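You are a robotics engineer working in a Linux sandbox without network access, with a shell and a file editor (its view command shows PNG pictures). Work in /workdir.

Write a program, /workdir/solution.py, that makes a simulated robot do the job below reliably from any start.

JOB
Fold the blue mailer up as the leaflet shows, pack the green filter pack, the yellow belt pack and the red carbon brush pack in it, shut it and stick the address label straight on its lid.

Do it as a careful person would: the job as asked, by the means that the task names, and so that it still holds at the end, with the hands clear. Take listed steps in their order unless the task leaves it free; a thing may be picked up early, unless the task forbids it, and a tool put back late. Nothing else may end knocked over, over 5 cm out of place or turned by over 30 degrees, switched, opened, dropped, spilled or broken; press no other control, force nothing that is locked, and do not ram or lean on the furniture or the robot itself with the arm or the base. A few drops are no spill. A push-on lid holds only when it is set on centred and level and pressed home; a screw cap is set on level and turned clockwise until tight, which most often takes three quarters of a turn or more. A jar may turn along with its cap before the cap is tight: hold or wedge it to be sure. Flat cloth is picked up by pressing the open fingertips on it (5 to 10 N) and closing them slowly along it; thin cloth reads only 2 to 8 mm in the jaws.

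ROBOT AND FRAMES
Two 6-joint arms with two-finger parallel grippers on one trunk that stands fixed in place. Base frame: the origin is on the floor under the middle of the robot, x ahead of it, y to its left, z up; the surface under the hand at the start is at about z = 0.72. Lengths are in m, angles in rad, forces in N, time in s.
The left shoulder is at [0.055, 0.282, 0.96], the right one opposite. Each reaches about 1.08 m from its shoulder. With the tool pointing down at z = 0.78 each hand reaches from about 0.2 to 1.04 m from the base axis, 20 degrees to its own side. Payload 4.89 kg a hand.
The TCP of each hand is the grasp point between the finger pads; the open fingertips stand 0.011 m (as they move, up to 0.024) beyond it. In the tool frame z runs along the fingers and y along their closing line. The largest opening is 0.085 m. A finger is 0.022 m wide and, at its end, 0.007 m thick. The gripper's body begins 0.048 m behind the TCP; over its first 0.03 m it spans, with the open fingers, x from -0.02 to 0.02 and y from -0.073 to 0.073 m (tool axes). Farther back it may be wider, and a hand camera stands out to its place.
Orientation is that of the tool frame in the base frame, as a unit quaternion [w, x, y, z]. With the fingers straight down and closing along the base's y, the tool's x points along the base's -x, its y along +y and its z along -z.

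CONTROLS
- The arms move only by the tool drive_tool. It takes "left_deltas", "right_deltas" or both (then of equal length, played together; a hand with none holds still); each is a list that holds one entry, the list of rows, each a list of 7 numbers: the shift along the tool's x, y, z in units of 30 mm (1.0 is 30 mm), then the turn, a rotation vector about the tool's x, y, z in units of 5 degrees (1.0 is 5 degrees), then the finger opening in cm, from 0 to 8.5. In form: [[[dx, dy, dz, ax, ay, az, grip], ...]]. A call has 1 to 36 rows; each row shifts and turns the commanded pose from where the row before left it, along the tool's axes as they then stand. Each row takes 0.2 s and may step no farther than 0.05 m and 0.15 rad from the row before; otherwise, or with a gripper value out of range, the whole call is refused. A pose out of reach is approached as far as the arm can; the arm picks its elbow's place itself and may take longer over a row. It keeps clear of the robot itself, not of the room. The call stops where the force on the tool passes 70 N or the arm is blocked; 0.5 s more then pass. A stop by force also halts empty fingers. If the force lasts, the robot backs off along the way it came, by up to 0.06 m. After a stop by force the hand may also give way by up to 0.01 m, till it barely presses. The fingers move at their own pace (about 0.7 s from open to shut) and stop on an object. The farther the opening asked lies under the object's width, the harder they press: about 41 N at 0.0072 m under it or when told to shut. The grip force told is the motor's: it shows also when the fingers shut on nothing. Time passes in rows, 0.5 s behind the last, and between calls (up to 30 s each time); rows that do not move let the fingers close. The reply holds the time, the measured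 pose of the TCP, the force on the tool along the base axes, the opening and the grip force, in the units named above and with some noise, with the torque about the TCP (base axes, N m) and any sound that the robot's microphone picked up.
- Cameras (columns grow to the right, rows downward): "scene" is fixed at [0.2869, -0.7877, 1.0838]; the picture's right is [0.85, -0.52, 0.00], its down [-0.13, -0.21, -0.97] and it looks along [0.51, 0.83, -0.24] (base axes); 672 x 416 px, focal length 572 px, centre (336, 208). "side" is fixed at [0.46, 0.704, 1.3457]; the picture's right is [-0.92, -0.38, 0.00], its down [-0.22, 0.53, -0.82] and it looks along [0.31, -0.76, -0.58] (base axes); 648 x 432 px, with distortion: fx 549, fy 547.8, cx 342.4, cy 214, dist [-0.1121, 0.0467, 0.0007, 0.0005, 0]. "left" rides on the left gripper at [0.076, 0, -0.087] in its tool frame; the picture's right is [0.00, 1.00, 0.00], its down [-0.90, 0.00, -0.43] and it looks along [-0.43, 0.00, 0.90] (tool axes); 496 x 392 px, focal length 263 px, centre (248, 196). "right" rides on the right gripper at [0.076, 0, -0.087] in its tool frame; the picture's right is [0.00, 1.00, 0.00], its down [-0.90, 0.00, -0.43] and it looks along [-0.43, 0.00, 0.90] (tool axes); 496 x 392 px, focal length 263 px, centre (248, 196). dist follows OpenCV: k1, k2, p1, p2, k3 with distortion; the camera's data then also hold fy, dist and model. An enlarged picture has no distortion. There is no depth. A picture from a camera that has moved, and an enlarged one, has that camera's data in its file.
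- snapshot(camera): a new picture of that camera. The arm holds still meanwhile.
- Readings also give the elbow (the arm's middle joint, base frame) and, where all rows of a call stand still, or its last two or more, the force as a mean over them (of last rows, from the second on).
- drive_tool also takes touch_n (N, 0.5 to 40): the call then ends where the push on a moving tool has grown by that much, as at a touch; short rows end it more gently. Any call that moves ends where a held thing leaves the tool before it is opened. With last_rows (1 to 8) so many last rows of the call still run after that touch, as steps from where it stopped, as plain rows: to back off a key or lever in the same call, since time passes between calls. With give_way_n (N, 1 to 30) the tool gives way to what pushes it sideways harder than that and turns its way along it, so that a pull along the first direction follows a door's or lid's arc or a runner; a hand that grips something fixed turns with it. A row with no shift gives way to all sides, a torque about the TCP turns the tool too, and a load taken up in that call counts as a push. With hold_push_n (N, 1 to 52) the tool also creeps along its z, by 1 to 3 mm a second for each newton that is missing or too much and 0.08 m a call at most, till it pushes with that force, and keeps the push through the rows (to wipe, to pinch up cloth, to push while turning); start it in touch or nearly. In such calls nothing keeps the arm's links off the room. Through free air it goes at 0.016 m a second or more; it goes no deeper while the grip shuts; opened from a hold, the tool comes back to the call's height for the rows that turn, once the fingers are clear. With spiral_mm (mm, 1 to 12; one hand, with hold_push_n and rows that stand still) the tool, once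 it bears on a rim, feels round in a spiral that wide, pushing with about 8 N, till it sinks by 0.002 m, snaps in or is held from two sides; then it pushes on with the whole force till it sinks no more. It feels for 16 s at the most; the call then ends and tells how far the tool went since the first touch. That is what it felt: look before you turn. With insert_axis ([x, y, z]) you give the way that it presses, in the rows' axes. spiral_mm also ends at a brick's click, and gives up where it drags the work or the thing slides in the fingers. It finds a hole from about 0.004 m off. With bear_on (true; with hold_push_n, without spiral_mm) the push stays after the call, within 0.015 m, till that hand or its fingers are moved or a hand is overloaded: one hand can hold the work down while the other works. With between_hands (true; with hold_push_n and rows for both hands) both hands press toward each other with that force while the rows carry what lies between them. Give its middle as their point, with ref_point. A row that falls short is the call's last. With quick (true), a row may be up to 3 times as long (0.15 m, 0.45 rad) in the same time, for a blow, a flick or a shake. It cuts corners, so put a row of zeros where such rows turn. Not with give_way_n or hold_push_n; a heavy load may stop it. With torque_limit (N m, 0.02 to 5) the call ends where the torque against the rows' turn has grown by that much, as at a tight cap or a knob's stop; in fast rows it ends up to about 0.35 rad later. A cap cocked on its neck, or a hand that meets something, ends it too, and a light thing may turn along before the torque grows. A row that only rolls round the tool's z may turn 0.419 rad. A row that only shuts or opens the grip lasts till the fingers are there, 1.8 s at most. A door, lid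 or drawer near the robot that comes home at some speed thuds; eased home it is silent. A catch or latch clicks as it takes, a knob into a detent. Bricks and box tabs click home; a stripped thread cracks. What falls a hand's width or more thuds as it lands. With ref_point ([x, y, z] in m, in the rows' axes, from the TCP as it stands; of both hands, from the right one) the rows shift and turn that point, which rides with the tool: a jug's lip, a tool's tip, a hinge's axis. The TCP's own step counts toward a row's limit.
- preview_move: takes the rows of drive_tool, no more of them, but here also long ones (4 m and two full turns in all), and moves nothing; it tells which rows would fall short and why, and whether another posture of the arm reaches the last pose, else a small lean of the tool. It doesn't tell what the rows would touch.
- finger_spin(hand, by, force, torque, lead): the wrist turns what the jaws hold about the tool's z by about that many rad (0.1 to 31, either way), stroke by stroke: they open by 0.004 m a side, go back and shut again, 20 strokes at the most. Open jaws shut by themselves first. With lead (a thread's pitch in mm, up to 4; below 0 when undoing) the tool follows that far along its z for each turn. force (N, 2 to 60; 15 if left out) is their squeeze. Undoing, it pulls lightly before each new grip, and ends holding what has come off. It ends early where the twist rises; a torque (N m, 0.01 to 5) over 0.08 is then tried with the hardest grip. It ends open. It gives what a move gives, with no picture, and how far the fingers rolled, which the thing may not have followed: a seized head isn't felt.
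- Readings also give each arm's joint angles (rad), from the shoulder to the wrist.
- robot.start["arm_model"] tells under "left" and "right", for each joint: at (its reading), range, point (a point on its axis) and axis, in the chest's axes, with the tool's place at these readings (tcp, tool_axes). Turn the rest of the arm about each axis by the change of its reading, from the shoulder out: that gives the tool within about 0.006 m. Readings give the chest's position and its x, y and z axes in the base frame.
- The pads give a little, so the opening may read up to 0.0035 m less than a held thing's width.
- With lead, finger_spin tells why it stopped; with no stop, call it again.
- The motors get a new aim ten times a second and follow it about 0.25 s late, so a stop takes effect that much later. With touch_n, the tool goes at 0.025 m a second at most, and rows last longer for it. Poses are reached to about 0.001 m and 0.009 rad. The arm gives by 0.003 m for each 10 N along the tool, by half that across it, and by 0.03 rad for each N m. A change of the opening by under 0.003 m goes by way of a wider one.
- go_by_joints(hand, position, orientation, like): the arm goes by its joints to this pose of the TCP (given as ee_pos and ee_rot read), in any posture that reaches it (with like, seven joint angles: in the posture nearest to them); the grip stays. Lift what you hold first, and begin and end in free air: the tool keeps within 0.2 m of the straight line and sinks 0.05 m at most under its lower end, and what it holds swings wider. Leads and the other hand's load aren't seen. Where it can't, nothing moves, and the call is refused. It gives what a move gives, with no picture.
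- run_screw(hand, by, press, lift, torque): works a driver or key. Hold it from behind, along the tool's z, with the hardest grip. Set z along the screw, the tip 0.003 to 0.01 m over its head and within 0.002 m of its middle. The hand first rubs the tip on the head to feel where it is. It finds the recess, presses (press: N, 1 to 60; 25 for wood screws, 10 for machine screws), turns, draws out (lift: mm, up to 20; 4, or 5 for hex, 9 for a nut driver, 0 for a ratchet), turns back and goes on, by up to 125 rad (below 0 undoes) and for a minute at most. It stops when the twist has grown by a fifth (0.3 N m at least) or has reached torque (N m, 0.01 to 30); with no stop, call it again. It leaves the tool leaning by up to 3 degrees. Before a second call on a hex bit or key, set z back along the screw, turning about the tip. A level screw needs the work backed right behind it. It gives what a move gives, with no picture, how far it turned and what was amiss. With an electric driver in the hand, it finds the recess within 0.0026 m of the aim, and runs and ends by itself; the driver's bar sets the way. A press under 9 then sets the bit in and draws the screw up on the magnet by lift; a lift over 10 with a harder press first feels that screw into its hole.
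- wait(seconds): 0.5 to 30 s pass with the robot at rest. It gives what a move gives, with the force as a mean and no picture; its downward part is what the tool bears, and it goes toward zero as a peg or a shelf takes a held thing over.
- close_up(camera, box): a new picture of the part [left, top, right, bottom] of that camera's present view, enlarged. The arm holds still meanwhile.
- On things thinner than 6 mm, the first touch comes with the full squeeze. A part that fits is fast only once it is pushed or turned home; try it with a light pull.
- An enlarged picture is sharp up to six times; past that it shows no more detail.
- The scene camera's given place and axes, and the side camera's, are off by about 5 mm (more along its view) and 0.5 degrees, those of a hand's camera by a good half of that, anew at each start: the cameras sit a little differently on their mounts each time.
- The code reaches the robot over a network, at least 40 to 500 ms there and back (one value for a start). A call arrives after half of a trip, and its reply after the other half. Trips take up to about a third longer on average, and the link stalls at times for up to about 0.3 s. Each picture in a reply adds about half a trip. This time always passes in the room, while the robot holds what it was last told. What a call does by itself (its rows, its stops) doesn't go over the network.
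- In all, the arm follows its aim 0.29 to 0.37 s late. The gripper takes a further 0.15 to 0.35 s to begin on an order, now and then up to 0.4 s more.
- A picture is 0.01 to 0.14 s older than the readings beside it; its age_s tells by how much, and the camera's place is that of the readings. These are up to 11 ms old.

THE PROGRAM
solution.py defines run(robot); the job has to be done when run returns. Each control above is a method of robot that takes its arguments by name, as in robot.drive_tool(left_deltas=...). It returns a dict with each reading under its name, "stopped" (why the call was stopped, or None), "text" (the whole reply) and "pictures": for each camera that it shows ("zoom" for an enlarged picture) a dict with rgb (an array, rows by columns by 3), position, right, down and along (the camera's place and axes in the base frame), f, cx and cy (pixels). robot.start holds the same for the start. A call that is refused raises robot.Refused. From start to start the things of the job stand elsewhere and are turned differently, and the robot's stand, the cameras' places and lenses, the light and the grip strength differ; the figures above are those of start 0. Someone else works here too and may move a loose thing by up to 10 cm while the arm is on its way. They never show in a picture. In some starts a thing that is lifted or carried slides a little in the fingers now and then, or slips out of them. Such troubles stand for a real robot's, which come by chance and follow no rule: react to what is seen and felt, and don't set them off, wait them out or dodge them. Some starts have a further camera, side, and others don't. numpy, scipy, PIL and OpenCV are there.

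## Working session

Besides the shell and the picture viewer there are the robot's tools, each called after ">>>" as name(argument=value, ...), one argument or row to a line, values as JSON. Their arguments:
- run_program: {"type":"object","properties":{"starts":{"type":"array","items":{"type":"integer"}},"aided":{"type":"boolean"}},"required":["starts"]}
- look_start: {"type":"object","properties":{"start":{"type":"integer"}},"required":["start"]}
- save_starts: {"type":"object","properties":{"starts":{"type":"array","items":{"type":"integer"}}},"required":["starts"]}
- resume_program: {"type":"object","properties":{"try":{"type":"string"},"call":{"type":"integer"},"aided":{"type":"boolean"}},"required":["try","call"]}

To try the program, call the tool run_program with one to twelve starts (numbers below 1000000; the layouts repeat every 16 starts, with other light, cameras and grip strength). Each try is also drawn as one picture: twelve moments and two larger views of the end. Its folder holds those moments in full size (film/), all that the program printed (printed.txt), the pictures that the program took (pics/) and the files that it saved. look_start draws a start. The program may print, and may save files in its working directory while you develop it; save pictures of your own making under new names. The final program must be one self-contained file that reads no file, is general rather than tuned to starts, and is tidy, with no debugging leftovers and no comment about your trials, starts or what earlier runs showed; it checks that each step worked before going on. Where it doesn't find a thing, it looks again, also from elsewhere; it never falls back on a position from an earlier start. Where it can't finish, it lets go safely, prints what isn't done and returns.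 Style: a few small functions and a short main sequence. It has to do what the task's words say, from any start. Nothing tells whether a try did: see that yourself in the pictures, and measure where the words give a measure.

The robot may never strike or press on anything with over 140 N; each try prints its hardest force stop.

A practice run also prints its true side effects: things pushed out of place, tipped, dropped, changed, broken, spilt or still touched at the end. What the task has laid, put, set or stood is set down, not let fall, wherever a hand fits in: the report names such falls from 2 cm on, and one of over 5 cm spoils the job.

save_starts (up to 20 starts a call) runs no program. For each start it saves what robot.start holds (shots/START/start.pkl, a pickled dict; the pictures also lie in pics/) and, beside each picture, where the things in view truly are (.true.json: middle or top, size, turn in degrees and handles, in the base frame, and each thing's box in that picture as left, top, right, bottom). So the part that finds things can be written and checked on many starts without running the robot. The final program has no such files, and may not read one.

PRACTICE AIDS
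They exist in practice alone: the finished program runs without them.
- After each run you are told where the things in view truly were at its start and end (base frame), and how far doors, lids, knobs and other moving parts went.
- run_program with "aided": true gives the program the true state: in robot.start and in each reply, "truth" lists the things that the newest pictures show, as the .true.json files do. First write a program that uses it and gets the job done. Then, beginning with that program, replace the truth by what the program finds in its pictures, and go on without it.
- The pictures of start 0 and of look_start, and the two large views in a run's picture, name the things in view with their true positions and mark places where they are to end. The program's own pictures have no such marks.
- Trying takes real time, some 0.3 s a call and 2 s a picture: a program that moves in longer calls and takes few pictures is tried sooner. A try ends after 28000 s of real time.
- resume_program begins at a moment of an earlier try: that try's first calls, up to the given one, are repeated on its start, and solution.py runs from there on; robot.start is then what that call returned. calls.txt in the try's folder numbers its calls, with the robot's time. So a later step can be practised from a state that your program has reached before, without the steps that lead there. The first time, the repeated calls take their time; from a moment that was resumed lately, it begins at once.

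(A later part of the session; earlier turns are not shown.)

```bash
cd /workdir && cmp solution.py good_102.py && echo same && wc -l solution.py && ls
```

```text
same
1490 solution.py
__pycache__
base.py
build.sh
dev.py
devfoot.py
dry.py
dry2.py
ed.py
ev2.py
exp.py
exp_inject.py
exp_old.py
extra.py
geo.py
good_082.py
good_088.py
good_089.py
good_095.py
good_098.py
good_102.py
kin.py
last.sh
lat.py
lay.py
main.py
mont.py
off.py
ortho0.png
paths.py
pics
proto.py
runs
sheet.sh
shots
sm.sh
solution.py
src
start0
steps.py
summ.py
t_118.py
t_arm.py
t_arm2.py
t_ear.py
t_ear2.py
t_house.py
t_hov2.py
t_hov3.py
t_hover.py
t_jump.py
t_lab.py
t_lab2.py
t_meas.py
t_moved.py
t_reach.py
t_roll.py
t_start.py
t_tight.py
t_track.py
t_tuck.py
tables.pkl
tail.sh
top.py
```

```bash
cd /workdir && sed -n 1,520p solution.py
```

```text
"""Fold the blue mailer, pack it, shut it and stick the address label on its lid.

Lengths are in mm, angles in degrees. A pose is that of the fingertips. Unless another frame
is given it is in the mailer's frame: origin on the table under the middle of its floor,
u toward the lid, v to the left, z up. A side is +1 for left and -1 for right.
"""
import re
from contextlib import suppress
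from functools import partial
from typing import NamedTuple

import cv2
import numpy as np
from scipy.ndimage import map_coordinates
from scipy.spatial.transform import Rotation

LEFT, RIGHT = 1, -1
SIDES = (LEFT, RIGHT)
HAND = {LEFT: "left", RIGHT: "right"}
TABLE_HEIGHT = 720.0
ramp = np.interp


class Trouble(Exception):
    """A step has not worked."""


# ---------------------------------------------------------------- geometry

def vec(*values):
    return np.array(values, float)


def sin(angle):
    return np.sin(np.radians(angle))


def cos(angle):
    return np.cos(np.radians(angle))


def rot_u(a):
    return np.array([[1, 0, 0], [0, cos(a), -sin(a)], [0, sin(a), cos(a)]])


def rot_v(a):
    return np.array([[cos(a), 0, sin(a)], [0, 1, 0], [-sin(a), 0, cos(a)]])


def rot_z(a):
    return np.array([[cos(a), -sin(a), 0], [sin(a), cos(a), 0], [0, 0, 1]])


def wrap(angle, period=360):
    return (angle + period / 2) % period - period / 2


def span(start, end, step):
    return np.linspace(start, end, int(np.ceil(abs(end - start) / step)) + 1)


def lean(u=0, v=0, roll=0):
    """Tool axes: fingers down, rolled about the vertical, the wrist leaning toward +u and +v."""
    return rot_u(-v) @ rot_v(u) @ rot_z(roll) @ np.diag([-1.0, 1.0, -1.0])


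def finger_reach(gap):
    """How far the fingertips stand beyond the TCP."""
    return ramp(gap, [0, 20, 40, 60, 85], [23.8, 23.8, 22.4, 19, 10.7])


class Pose(NamedTuple):
    tip: np.ndarray
    axes: np.ndarray
    gap: float = 0
    step: float = 45  # the longest row on the way here

    def by(self, u, v, z):
        return self._replace(tip=self.tip + (u, v, z))

    def back(self, length):
        return self._replace(tip=self.tip - length * self.axes[:, 2])

    def open(self, gap):
        return self._replace(gap=gap)

    def slow(self, step):
        return self._replace(step=step)

    def turned(self, centre, turn):
        return self._replace(tip=centre + turn @ (self.tip - centre), axes=turn @ self.axes)

    def tcp(self):
        return self.back(finger_reach(self.gap)).tip


class Frame(NamedTuple):
    """An upright frame, given in the robot's base frame."""
    x: float
    y: float
    z: float
    yaw: float

    def world(self, points):
        return np.asarray(points) @ rot_z(self.yaw).T + self[:3]

    def local(self, points):
        return (np.asarray(points) - self[:3]) @ rot_z(self.yaw)

    def shifted(self, u, v, z=0, yaw=0):
        return Frame(*self.world((u, v, z)), self.yaw + yaw)

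    def world_pose(self, pose):
        return pose._replace(tip=self.world(pose.tip), axes=rot_z(self.yaw) @ pose.axes)

    def local_pose(self, pose):
        return pose._replace(tip=self.local(pose.tip), axes=rot_z(-self.yaw) @ pose.axes)


BASE = Frame(0, 0, 0, 0)


# ---------------------------------------------------------------- the things of the job

CARD = 3.0
WALL_U, WALL_V, RIM = 53.7, 98.5, 66.7  # creases round the floor, height of the walls
PACKS = {"green": (82, 50, 18), "red": (58, 36, 18), "yellow": (86, 42, 17)}
LABEL, FEEDER_HEIGHT = (70, 90), 75


def rectangle(u0, u1, v0, v1):
    return [(u0, v0), (u1, v0), (u1, v1), (u0, v1)]


def anticlockwise(outline):
    points = np.array(outline, np.float32)
    points = points if cv2.contourArea(points, oriented=True) > 0 else points[::-1]
    return np.c_[points, np.zeros(len(points))]


def cut_blank():
    """Each panel of the flat blank: its parent, its crease (0: at u, 1: at v), its outline."""
    ear = np.array([(57.3, 95.7), (57.3, 141), (61, 144.7), (99, 144.7), (113.5, 120), (114.7, 95.7)])
    wing = np.array([(120, 87.5), (126, 105), (137, 120), (163, 142.5), (194.5, 142.5), (214, 87.5)])
    tuck = [(221.5, -83), (261, -83), (274, -78), (279, -65), (279, 65), (274, 78), (261, 83), (221.5, 83)]
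    panels = {"floor": (None, 0, 0, rectangle(-WALL_U, WALL_U, -WALL_V, WALL_V)),
              "front": ("floor", 0, -WALL_U, rectangle(-116.7, -WALL_U, -95.7, 95.7)),
              "back": ("floor", 0, WALL_U, rectangle(WALL_U, 117.5, -95.7, 95.7)),
              "lid": ("back", 0, 117.5, rectangle(117.5, 221.5, -87.5, 87.5)),
              "tuck": ("lid", 0, 221.5, tuck)}
    for s, name in HAND.items():
        panels[name + " front ear"] = ("front", 1, s * 95.7, ear * (-1, s))
        panels[name + " back ear"] = ("back", 1, s * 95.7, ear * (1, s))
        panels[name + " wing"] = ("lid", 1, s * 87.5, wing * (1, s))
        panels[name + " outer"] = ("floor", 1, s * WALL_V, rectangle(-55.3, 55.3, s * WALL_V, s * 162.2))
        panels[name + " top"] = (name + " outer", 1, s * 162.2, rectangle(-51, 51, s * 162.2, s * 168.8))
        panels[name + " inner"] = (name + " top", 1, s * 168.8, rectangle(-48.3, 48.3, s * 168.8, s * 230.5))
    return {name: (*panel[:3], anticlockwise(panel[3])) for name, panel in panels.items()}


PANELS = cut_blank()


def folded(angles):
    """Turn and shift that bring each panel's middle plane from the flat blank to its place."""
    places = {None: (np.eye(3), vec(0, 0, CARD / 2))}
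    for name, (parent, axis, at, _) in PANELS.items():
        angle = angles.get(name, 0) * np.sign(at)
        turn, pivot = rot_u(angle) if axis else rot_v(-angle), np.eye(3)[axis] * at
        outer, shift = places[parent]
        places[name] = outer @ turn, outer @ (pivot - turn @ pivot) + shift
    return places


def mailer_faces(angles):
    places, half = folded(angles), vec(0, 0, CARD / 2)
    return [face @ places[name][0].T + places[name][1] for name, (*_, outline) in PANELS.items()
            for face in (outline + half, outline[::-1] - half)]


def flat_face(length, width):
    return anticlockwise(rectangle(-length / 2, length / 2, -width / 2, width / 2))


def block_faces(length, width, height):
    foot = flat_face(length, width)
    top = foot + (0, 0, height)
    return [top] + [np.array([foot[i - 1], foot[i], top[i], top[i - 1]]) for i in range(4)]


def gripper_parts(gap):
    """Corners of convex pieces that enclose the two fingers and the body, from the fingertips."""
    def piece(sections):
        return np.array([(x, y, -h) for xs, ys, h in sections for x in xs for y in ys])
    inner, pad, link = gap / 2 - 1, (-12, 12), (-21, 21)
    parts = [piece([(pad, (inner, inner + 10), -2), (pad, (inner, inner + 18), 8), (pad, (inner, inner + 20), 42)]),
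             piece([(link, (inner - 3, 36 + 0.42 * gap), 36), (link, (0, 66 + 0.13 * gap), 66), (link, (0, 70), 108)])]
    return parts + [part * (1, -1, 1) for part in parts] + [piece([((-56, 101), (-45, 45), h) for h in (88, 320)])]


# ---------------------------------------------------------------- vision

WHITES = {"white": (0.2, 0.65), "bright white": (0.28, 0.85), "brightest white": (0.2, 1.0), "dull white": (0.28, 0.45)}
COLOURS = {  # hue, how far off it may be, least and most saturation, least value as a share of the picture's highlights
    "blue": (218, 22, 0.3, 1, 0.1), "green": (135, 45, 0.22, 1, 0.12), "red": (0, 15, 0.4, 1, 0.15),
    "yellow": (47, 14, 0.6, 1, 0.18), **{name: (0, 180, 0, *limits) for name, limits in WHITES.items()}}
GLARES = {"green": (140, 31), "red": (5, 10.5), "yellow": (54, 8.4)}  # hue where a pack shines, and how far off it may be
MOUNT_SPREAD = vec(3, 3, 3, 0.3, 0.3, 0.3)
COARSE = 6


def contours(mask):
    return cv2.findContours(mask, cv2.RETR_EXTERNAL, cv2.CHAIN_APPROX_SIMPLE)[0]


def closed(mask):
    return cv2.morphologyEx(mask.astype(np.uint8), cv2.MORPH_CLOSE, cv2.getStructuringElement(cv2.MORPH_ELLIPSE, (9, 9)))


def with_glare(mask, glare):
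    """Convex patches of the mask, each joined by the glare that borders on it."""
    joined = closed(mask | (glare & (cv2.distanceTransform(1 - mask, cv2.DIST_L2, 3) < 120)))
    count, labels = cv2.connectedComponents(joined)
    coloured = np.bincount(labels[mask > 0], minlength=count) > 100 + 0.1 * np.bincount(labels.ravel())
    filled = np.zeros_like(mask)
    for contour in contours(coloured[labels].astype(np.uint8)):
        cv2.fillConvexPoly(filled, cv2.convexHull(contour), 1)
    return filled


class View:
    """A hand camera's picture at twice its size, with what the grippers hide marked off."""

    def __init__(self, picture, side, mount, hands):
        self.side, self.mount = side, mount
        self.place = 1000 * np.array(picture["position"], float)
        self.axes = np.array([picture[key] for key in ("right", "down", "along")], float)
        self.focal, self.centre = 2 * picture["f"], 2 * vec(picture["cx"], picture["cy"]) - 0.5
        smooth = cv2.GaussianBlur(picture["rgb"].astype(np.float32) / 255, (0, 0), 0.6)
        self.rgb = cv2.resize(smooth, None, fx=2, fy=2)
        self.hsv = cv2.cvtColor(self.rgb, cv2.COLOR_RGB2HSV)
        self.seen = np.ones(self.rgb.shape[:2], np.uint8)
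        for owner, pose in hands.items():
            for part in gripper_parts(pose.gap)[:4 if owner == side else None]:
                corners = self.project(pose.tip + part @ pose.axes.T).clip(-9999, 9999).astype(np.int32)
                cv2.fillConvexPoly(self.seen, cv2.convexHull(corners), 0)
        self.seen = cv2.erode(self.seen, np.ones((13, 13), np.uint8), borderValue=0)
        self.maps = {}

    def camera(self, mount=None):
        """Place and axes, put right for the way the camera sits on its mount."""
        mount = self.mount if mount is None else mount
        return self.place + mount[:3] @ self.axes, Rotation.from_rotvec(np.radians(mount[3:])).as_matrix() @ self.axes

    def project(self, points, mount=None):
        place, axes = self.camera(mount)
        local = (points - place) @ axes.T
        return self.centre + self.focal * local[:, :2] / np.maximum(local[:, 2:], 10)

    def on_level(self, pixels, z):
        place, axes = self.camera()
        rays = np.c_[(pixels - self.centre) / self.focal, np.ones(len(pixels))] @ axes
        return place + rays * (z - place[2]) / np.minimum(rays[:, 2:], -0.05)

    def mask(self, colour):
        """Where the colour is, the distance to its border, and a coarse vote for or against it."""
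        if colour not in self.maps:
            hue, slack, pale, strong, dark = COLOURS[colour]
            h, s, v = cv2.split(self.hsv)
            mask = closed((abs(wrap(h - hue)) <= slack) & (s >= pale) & (s <= strong) & (v >= dark * np.percentile(v[::8, ::8], 93)))
            if colour in GLARES:
                hue, slack = GLARES[colour]
                mask = with_glare(mask, (v > 0.85) & ((s < 0.15) | (abs(wrap(h - hue)) <= slack)))
            elif colour in WHITES:
                cv2.drawContours(mask, contours(mask), -1, 1, -1)
            border = cv2.distanceTransform(1 - mask, cv2.DIST_L2, 5) - cv2.distanceTransform(mask, cv2.DIST_L2, 5)
            vote = cv2.blur((2.0 * mask - 1) * self.seen, (COARSE, COARSE))[::COARSE, ::COARSE]
            self.maps[colour] = mask, cv2.GaussianBlur(border.clip(-999, 999), (0, 0), 1), vote
        return self.maps[colour]

    def patches(self, colour, z):
        """Middle, area and direction of each patch of the colour, taken to lie at the height z."""
        for contour in contours(self.mask(colour)[0] * self.seen):
            if cv2.contourArea(contour) > 150:
                outline = self.on_level(contour[:, 0], z)[:, :2].astype(np.float32)
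                middle, _, angle = cv2.minAreaRect(outline)
                yield middle, cv2.contourArea(outline), angle

    def draw(self, faces, shrink=1):
        """Silhouette of the faces, their corners in the picture, and which of them look this way."""
        corners = np.split(self.project(np.vstack(faces)), np.cumsum([len(face) for face in faces])[:-1])
        facing = [cv2.contourArea(polygon.astype(np.float32), oriented=True) < 0 for polygon in corners]
        canvas = np.zeros_like(self.seen[::shrink, ::shrink])
        for polygon, shown in zip(corners, facing):
            if shown:
                cv2.fillPoly(canvas, [(polygon * 16 / shrink).astype(np.int32)], 1, shift=4)
        return canvas, corners, facing

    def outline(self, faces):
        """Weights that turn the faces' corners into points along the seen part of the silhouette."""
        canvas, corners, facing = self.draw(faces)
        first, weights = 0, []
        for polygon, shown in zip(corners, facing):
            for i in range(len(polygon) * shown):
                edge = polygon[i] - polygon[i - 1]
                length = np.hypot(*edge)
                share = (np.arange(4, min(length, 2000) - 3, 8) / max(length, 1))[:, None]
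                points = polygon[i - 1] + share * edge
                beyond = sum(sample(canvas, points + vec(-edge[1], edge[0]) / max(length, 1) * out) for out in (3, 7, 11))
                share = share[(beyond == 0) & (sample(self.seen, points) > 0)]
                rows = np.zeros((len(share), sum(map(len, faces))))
                rows[:, [first + i, first + (i - 1) % len(polygon)]] = np.hstack([share, 1 - share])
                weights.append(rows)
            first += len(polygon)
        return np.vstack(weights + [np.zeros((0, first))])


def sample(image, pixels, order=0, beyond="constant"):
    return map_coordinates(image, pixels.T[::-1], order=order, mode=beyond)


def placed(faces):
    """A shape whose four parameters are the frame that these faces stand in."""
    return lambda x: [Frame(*x).world(face) for face in faces]


def cover(views, colour, faces):
    """Coarse pixels of the silhouette that have the colour, less those that do not."""
    return sum((view.draw(faces, COARSE)[0] * view.mask(colour)[2]).sum() for view in views)


def climb(views, colour, shape, x, steps):
    """Step the parameters, ever more finely, while that covers the colour better."""
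    x = np.array(x, float)
    best = cover(views, colour, shape(x))
    for scale in (4, 2, 1):
        moves = [sign * scale * row for row in np.diag(steps) if row.any() for sign in (1, -1)]
        for _ in range(15):
            score, k = max((cover(views, colour, shape(x + move)), k) for k, move in enumerate(moves))
            if score <= best:
                break
            best, x = score, x + moves[k]
    return best, x


def refine(views, colour, shape, x, spread, calibrate=False):
    """Fit the shape's silhouette to the colour's border; also gives the share of it that matches.

    The spread tells how far each parameter may be off. With calibrate the mounts are fitted too.
    """
    n, mounts = len(x), {view.side: view.mount for view in views} if calibrate else {}
    guess = np.concatenate([x, [0], *mounts.values()])
    spread = np.concatenate([spread, [2], *[MOUNT_SPREAD] * len(mounts)])
    x = guess.astype(float)

    def misses(x):
        corners, trial = np.vstack(shape(x[:n])), dict(zip(mounts, x[n + 1:].reshape(-1, 6)))
        return np.concatenate([sample(view.mask(colour)[1], view.project(rim @ corners, trial.get(view.side)), 1, "nearest")
                               for view, rim in zip(views, rims)]) - x[n]

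    for tolerance in (10, 5, 2.5, 1.5):
        rims = [view.outline(shape(x[:n])) for view in views]
        for _ in range(3):
            miss = misses(x)
            slopes = np.stack([(misses(x + 0.05 * row) - miss) / 0.05 for row in np.diag(spread)], 1)
            weighted = slopes.T / (1 + (miss / tolerance) ** 2) ** 2 / 9
            x -= spread * np.linalg.solve(weighted @ slopes + np.eye(len(x)), weighted @ miss + (x - guess) / spread)
    for mount, fitted in zip(mounts.values(), x[n + 1:].reshape(-1, 6)):
        mount[:] = fitted
    return x[:n], np.count_nonzero(abs(misses(x)) < 3) / max(len(miss), 12)


def find(views, colour, faces, z, areas, turns, allowed=lambda frame: True):
    """Frames, the best first, in which the faces explain a patch of the colour."""
    shape, top, found = placed(faces), z + np.vstack(faces)[:, 2].max(), []
    for view in views:
        for middle, area, angle in view.patches(colour, top):
            if areas[0] < area < areas[1] and allowed(Frame(*middle, z, angle)):
                step = np.sqrt(areas[1]) / 60
                fits = [climb(views, colour, shape, (*middle, z, angle + turn), (step, step, 0, 2)) for turn in turns]
                found.append(max(fits, key=lambda fit: fit[0]))
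    for _, x in sorted(found, key=lambda fit: -fit[0]):
        x, match = refine(views, colour, shape, x, (10, 10, 0.5, 10))
        if match > 0.55 and allowed(Frame(*x)):
            yield Frame(*x[:3], wrap(x[3]))


def find_blank(views):
    return next(find(views, "blue", mailer_faces({}), TABLE_HEIGHT, (15000, 150000), range(0, 360, 45)), None)


def find_pack(views, colour, z, allowed):
    length, width, height = PACKS[colour]
    areas = (0.3 * length * width, 2.5 * length * width)
    return next(find(views, colour, block_faces(length, width, height), z, areas, (0, 90), allowed), None)


def shades(views, frame, us, vs):
    """How bright the seen part of a rectangle is, point by point."""
    points = frame.world([(u, v, 0) for u in span(*us, 6) for v in span(*vs, 6)])
    return np.concatenate([sample(view.hsv[..., 2], pixels)[sample(view.seen, pixels) > 0]
                           for view in views for pixels in [view.project(points)]])


def white_sheets(views, z, allowed):
    """Frames of white sheets of the label's size; a pale background takes a higher threshold."""
    area = LABEL[0] * LABEL[1]
    for white in WHITES:
        yield from find(views, white, [flat_face(*LABEL)], z, (0.4 * area, 1.6 * area), (0, 90), allowed)


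def find_label(views, z, allowed):
    """The label's frame on its feeder, u from the free edge toward the dark feeder."""
    for sheet in white_sheets(views, z, allowed):
        label = sheet._replace(yaw=wrap(sheet.yaw, 180))
        paper, beyond = shades(views, label, (-30, 30), (-40, 40)), shades(views, label, (44, 90), (-45, 45))
        if len(paper) > 60 and np.count_nonzero(beyond < 0.5 * np.percentile(paper, 70)) > 0.7 * len(beyond) + 8:
            return label
    return None


def find_table_edge(views, box):
    """A frame on the table's edge before the blank, u pointing onto the table."""
    warmth = [np.maximum(view.rgb[..., 0] - view.rgb[..., 2], 0) for view in views]
    depths = span(-280, -40, 2)
    grid = np.array([(u, v, 0) for u in depths for v in span(-400, 400, 10)])

    def drop(turn):
        total = 0
        for view, warm in zip(views, warmth):
            pixels = view.project(box.shifted(0, 0, 0, turn).world(grid))
            wood, seen = (sample(image, pixels).reshape(len(depths), -1) for image in (warm, view.seen))
            total = total + ((wood[2:] - wood[:-2]) * seen[2:] * seen[:-2]).sum(1)
        return total.max(), depths[total.argmax() + 1], turn

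    strength, depth, turn = max(map(drop, span(-48, 48, 0.5)))
    if strength < 3:
        raise Trouble("the table's edge was not found")
    return box.shifted(0, 0, 0, turn).shifted(depth, 0)


# ---------------------------------------------------------------- motion

ROW_TURN = 0.14
SHOULDER, ARM_REACH, WRIST = vec(60, 420, 960), 905, 266  # the left arm's; the wrist lies behind the fingertips


def overreach(side, wrist):
    return np.linalg.norm(wrist - SHOULDER * (1, side, 1)) - ARM_REACH


def stepped(start, path):
    """The path cut into poses that lie one row apart."""
    poses = []
    for end in path:
        turn = Rotation.from_matrix(start.axes.T @ end.axes).as_rotvec()
        shift = end.tcp() - start.tcp()
        count = int(max(1, np.ceil(np.linalg.norm(shift) / end.step), np.ceil(np.linalg.norm(turn) / ROW_TURN)))
        for share in np.arange(1, count + 1) / count:
            axes = start.axes @ Rotation.from_rotvec(turn * share).as_matrix()
            poses.append(end._replace(tip=start.tcp() + shift * share + axes[:, 2] * finger_reach(end.gap), axes=axes))
        start = end
    return poses


def rows_for(start, poses):
    rows = []
    for a, b in zip([start] + poses, poses):
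        turn = Rotation.from_matrix(a.axes.T @ b.axes).as_rotvec(degrees=True)
        rows.append([float(x) for x in (*a.axes.T @ (b.tcp() - a.tcp()) / 30, *turn / 5, b.gap / 10)])
    return rows


class Cell:
    """The robot, and what is known about the things before it."""

    def __init__(self, robot):
        self.robot, self.reading, self.laden, self.clicks = robot, robot.start, False, 0
        self.aim = {side: self.hand(side) for side in SIDES}
        self.mounts = {side: np.zeros(6) for side in SIDES}
        self.box = self.table = self.workplace = self.label = None
        self.angles, self.packs, self.packed = {}, {}, set()

    def gap(self, side):
        return float(np.clip(1000 * self.reading[HAND[side] + "_finger_gap"], 0, 85))

    def hand(self, side, gap=None):
        """The measured pose in the base frame."""
        gap = self.gap(side) if gap is None else gap
        axes = Rotation.from_quat(np.roll(self.reading[HAND[side] + "_ee_rot"], -1)).as_matrix()
        return Pose(1000 * np.array(self.reading[HAND[side] + "_ee_pos"]) + axes[:, 2] * finger_reach(gap), axes, gap)

    def where(self, side, frame=None):
        return (frame or self.box).local_pose(self.aim[side]).slow(45)

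    def settle(self, *sides):
        """Take the measured pose as the commanded one: after a stop, or in free air."""
        for side in sides:
            self.aim[side] = self.hand(side, self.aim[side].gap)

    def move(self, side, *path, **options):
        return self.move_both({side: path}, **options)

    def move_both(self, paths, frame=None, rest=0, **options):
        """Follow the paths together and rest for some rows; False if a touch has ended it."""
        paths = {side: [(frame or self.box).world_pose(pose) for pose in path] for side, path in paths.items()}
        for _ in range(12):
            paths = {side: stepped(self.aim[side], path) for side, path in paths.items()}
            count, rest = max(map(len, paths.values())) + rest, 0
            paths = {side: path + path[-1:] * (count - len(path)) for side, path in paths.items()}
            rows = {HAND[side] + "_deltas": [rows_for(self.aim[side], path[:36])] for side, path in paths.items()}
            self.reading = self.robot.drive_tool(**rows, **options)
            self.clicks += len(re.findall(r"heard:.*click", self.reading["text"]))
            stop = self.reading["stopped"] or "".join(re.findall(r"out of reach.*", self.reading["text"]))
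            row = re.search(r"row (\d+)", stop)
            done = int(row[1]) if row else min(count, 36)
            self.aim.update({side: path[done - 1] for side, path in paths.items()})
            if "left the tool" in stop:  # this stop also slackens a hand that holds the work down
                paths = {side: paths[side][done - 1:] if side in paths else [self.aim[side]] for side in SIDES}
                self.settle(*SIDES)
```

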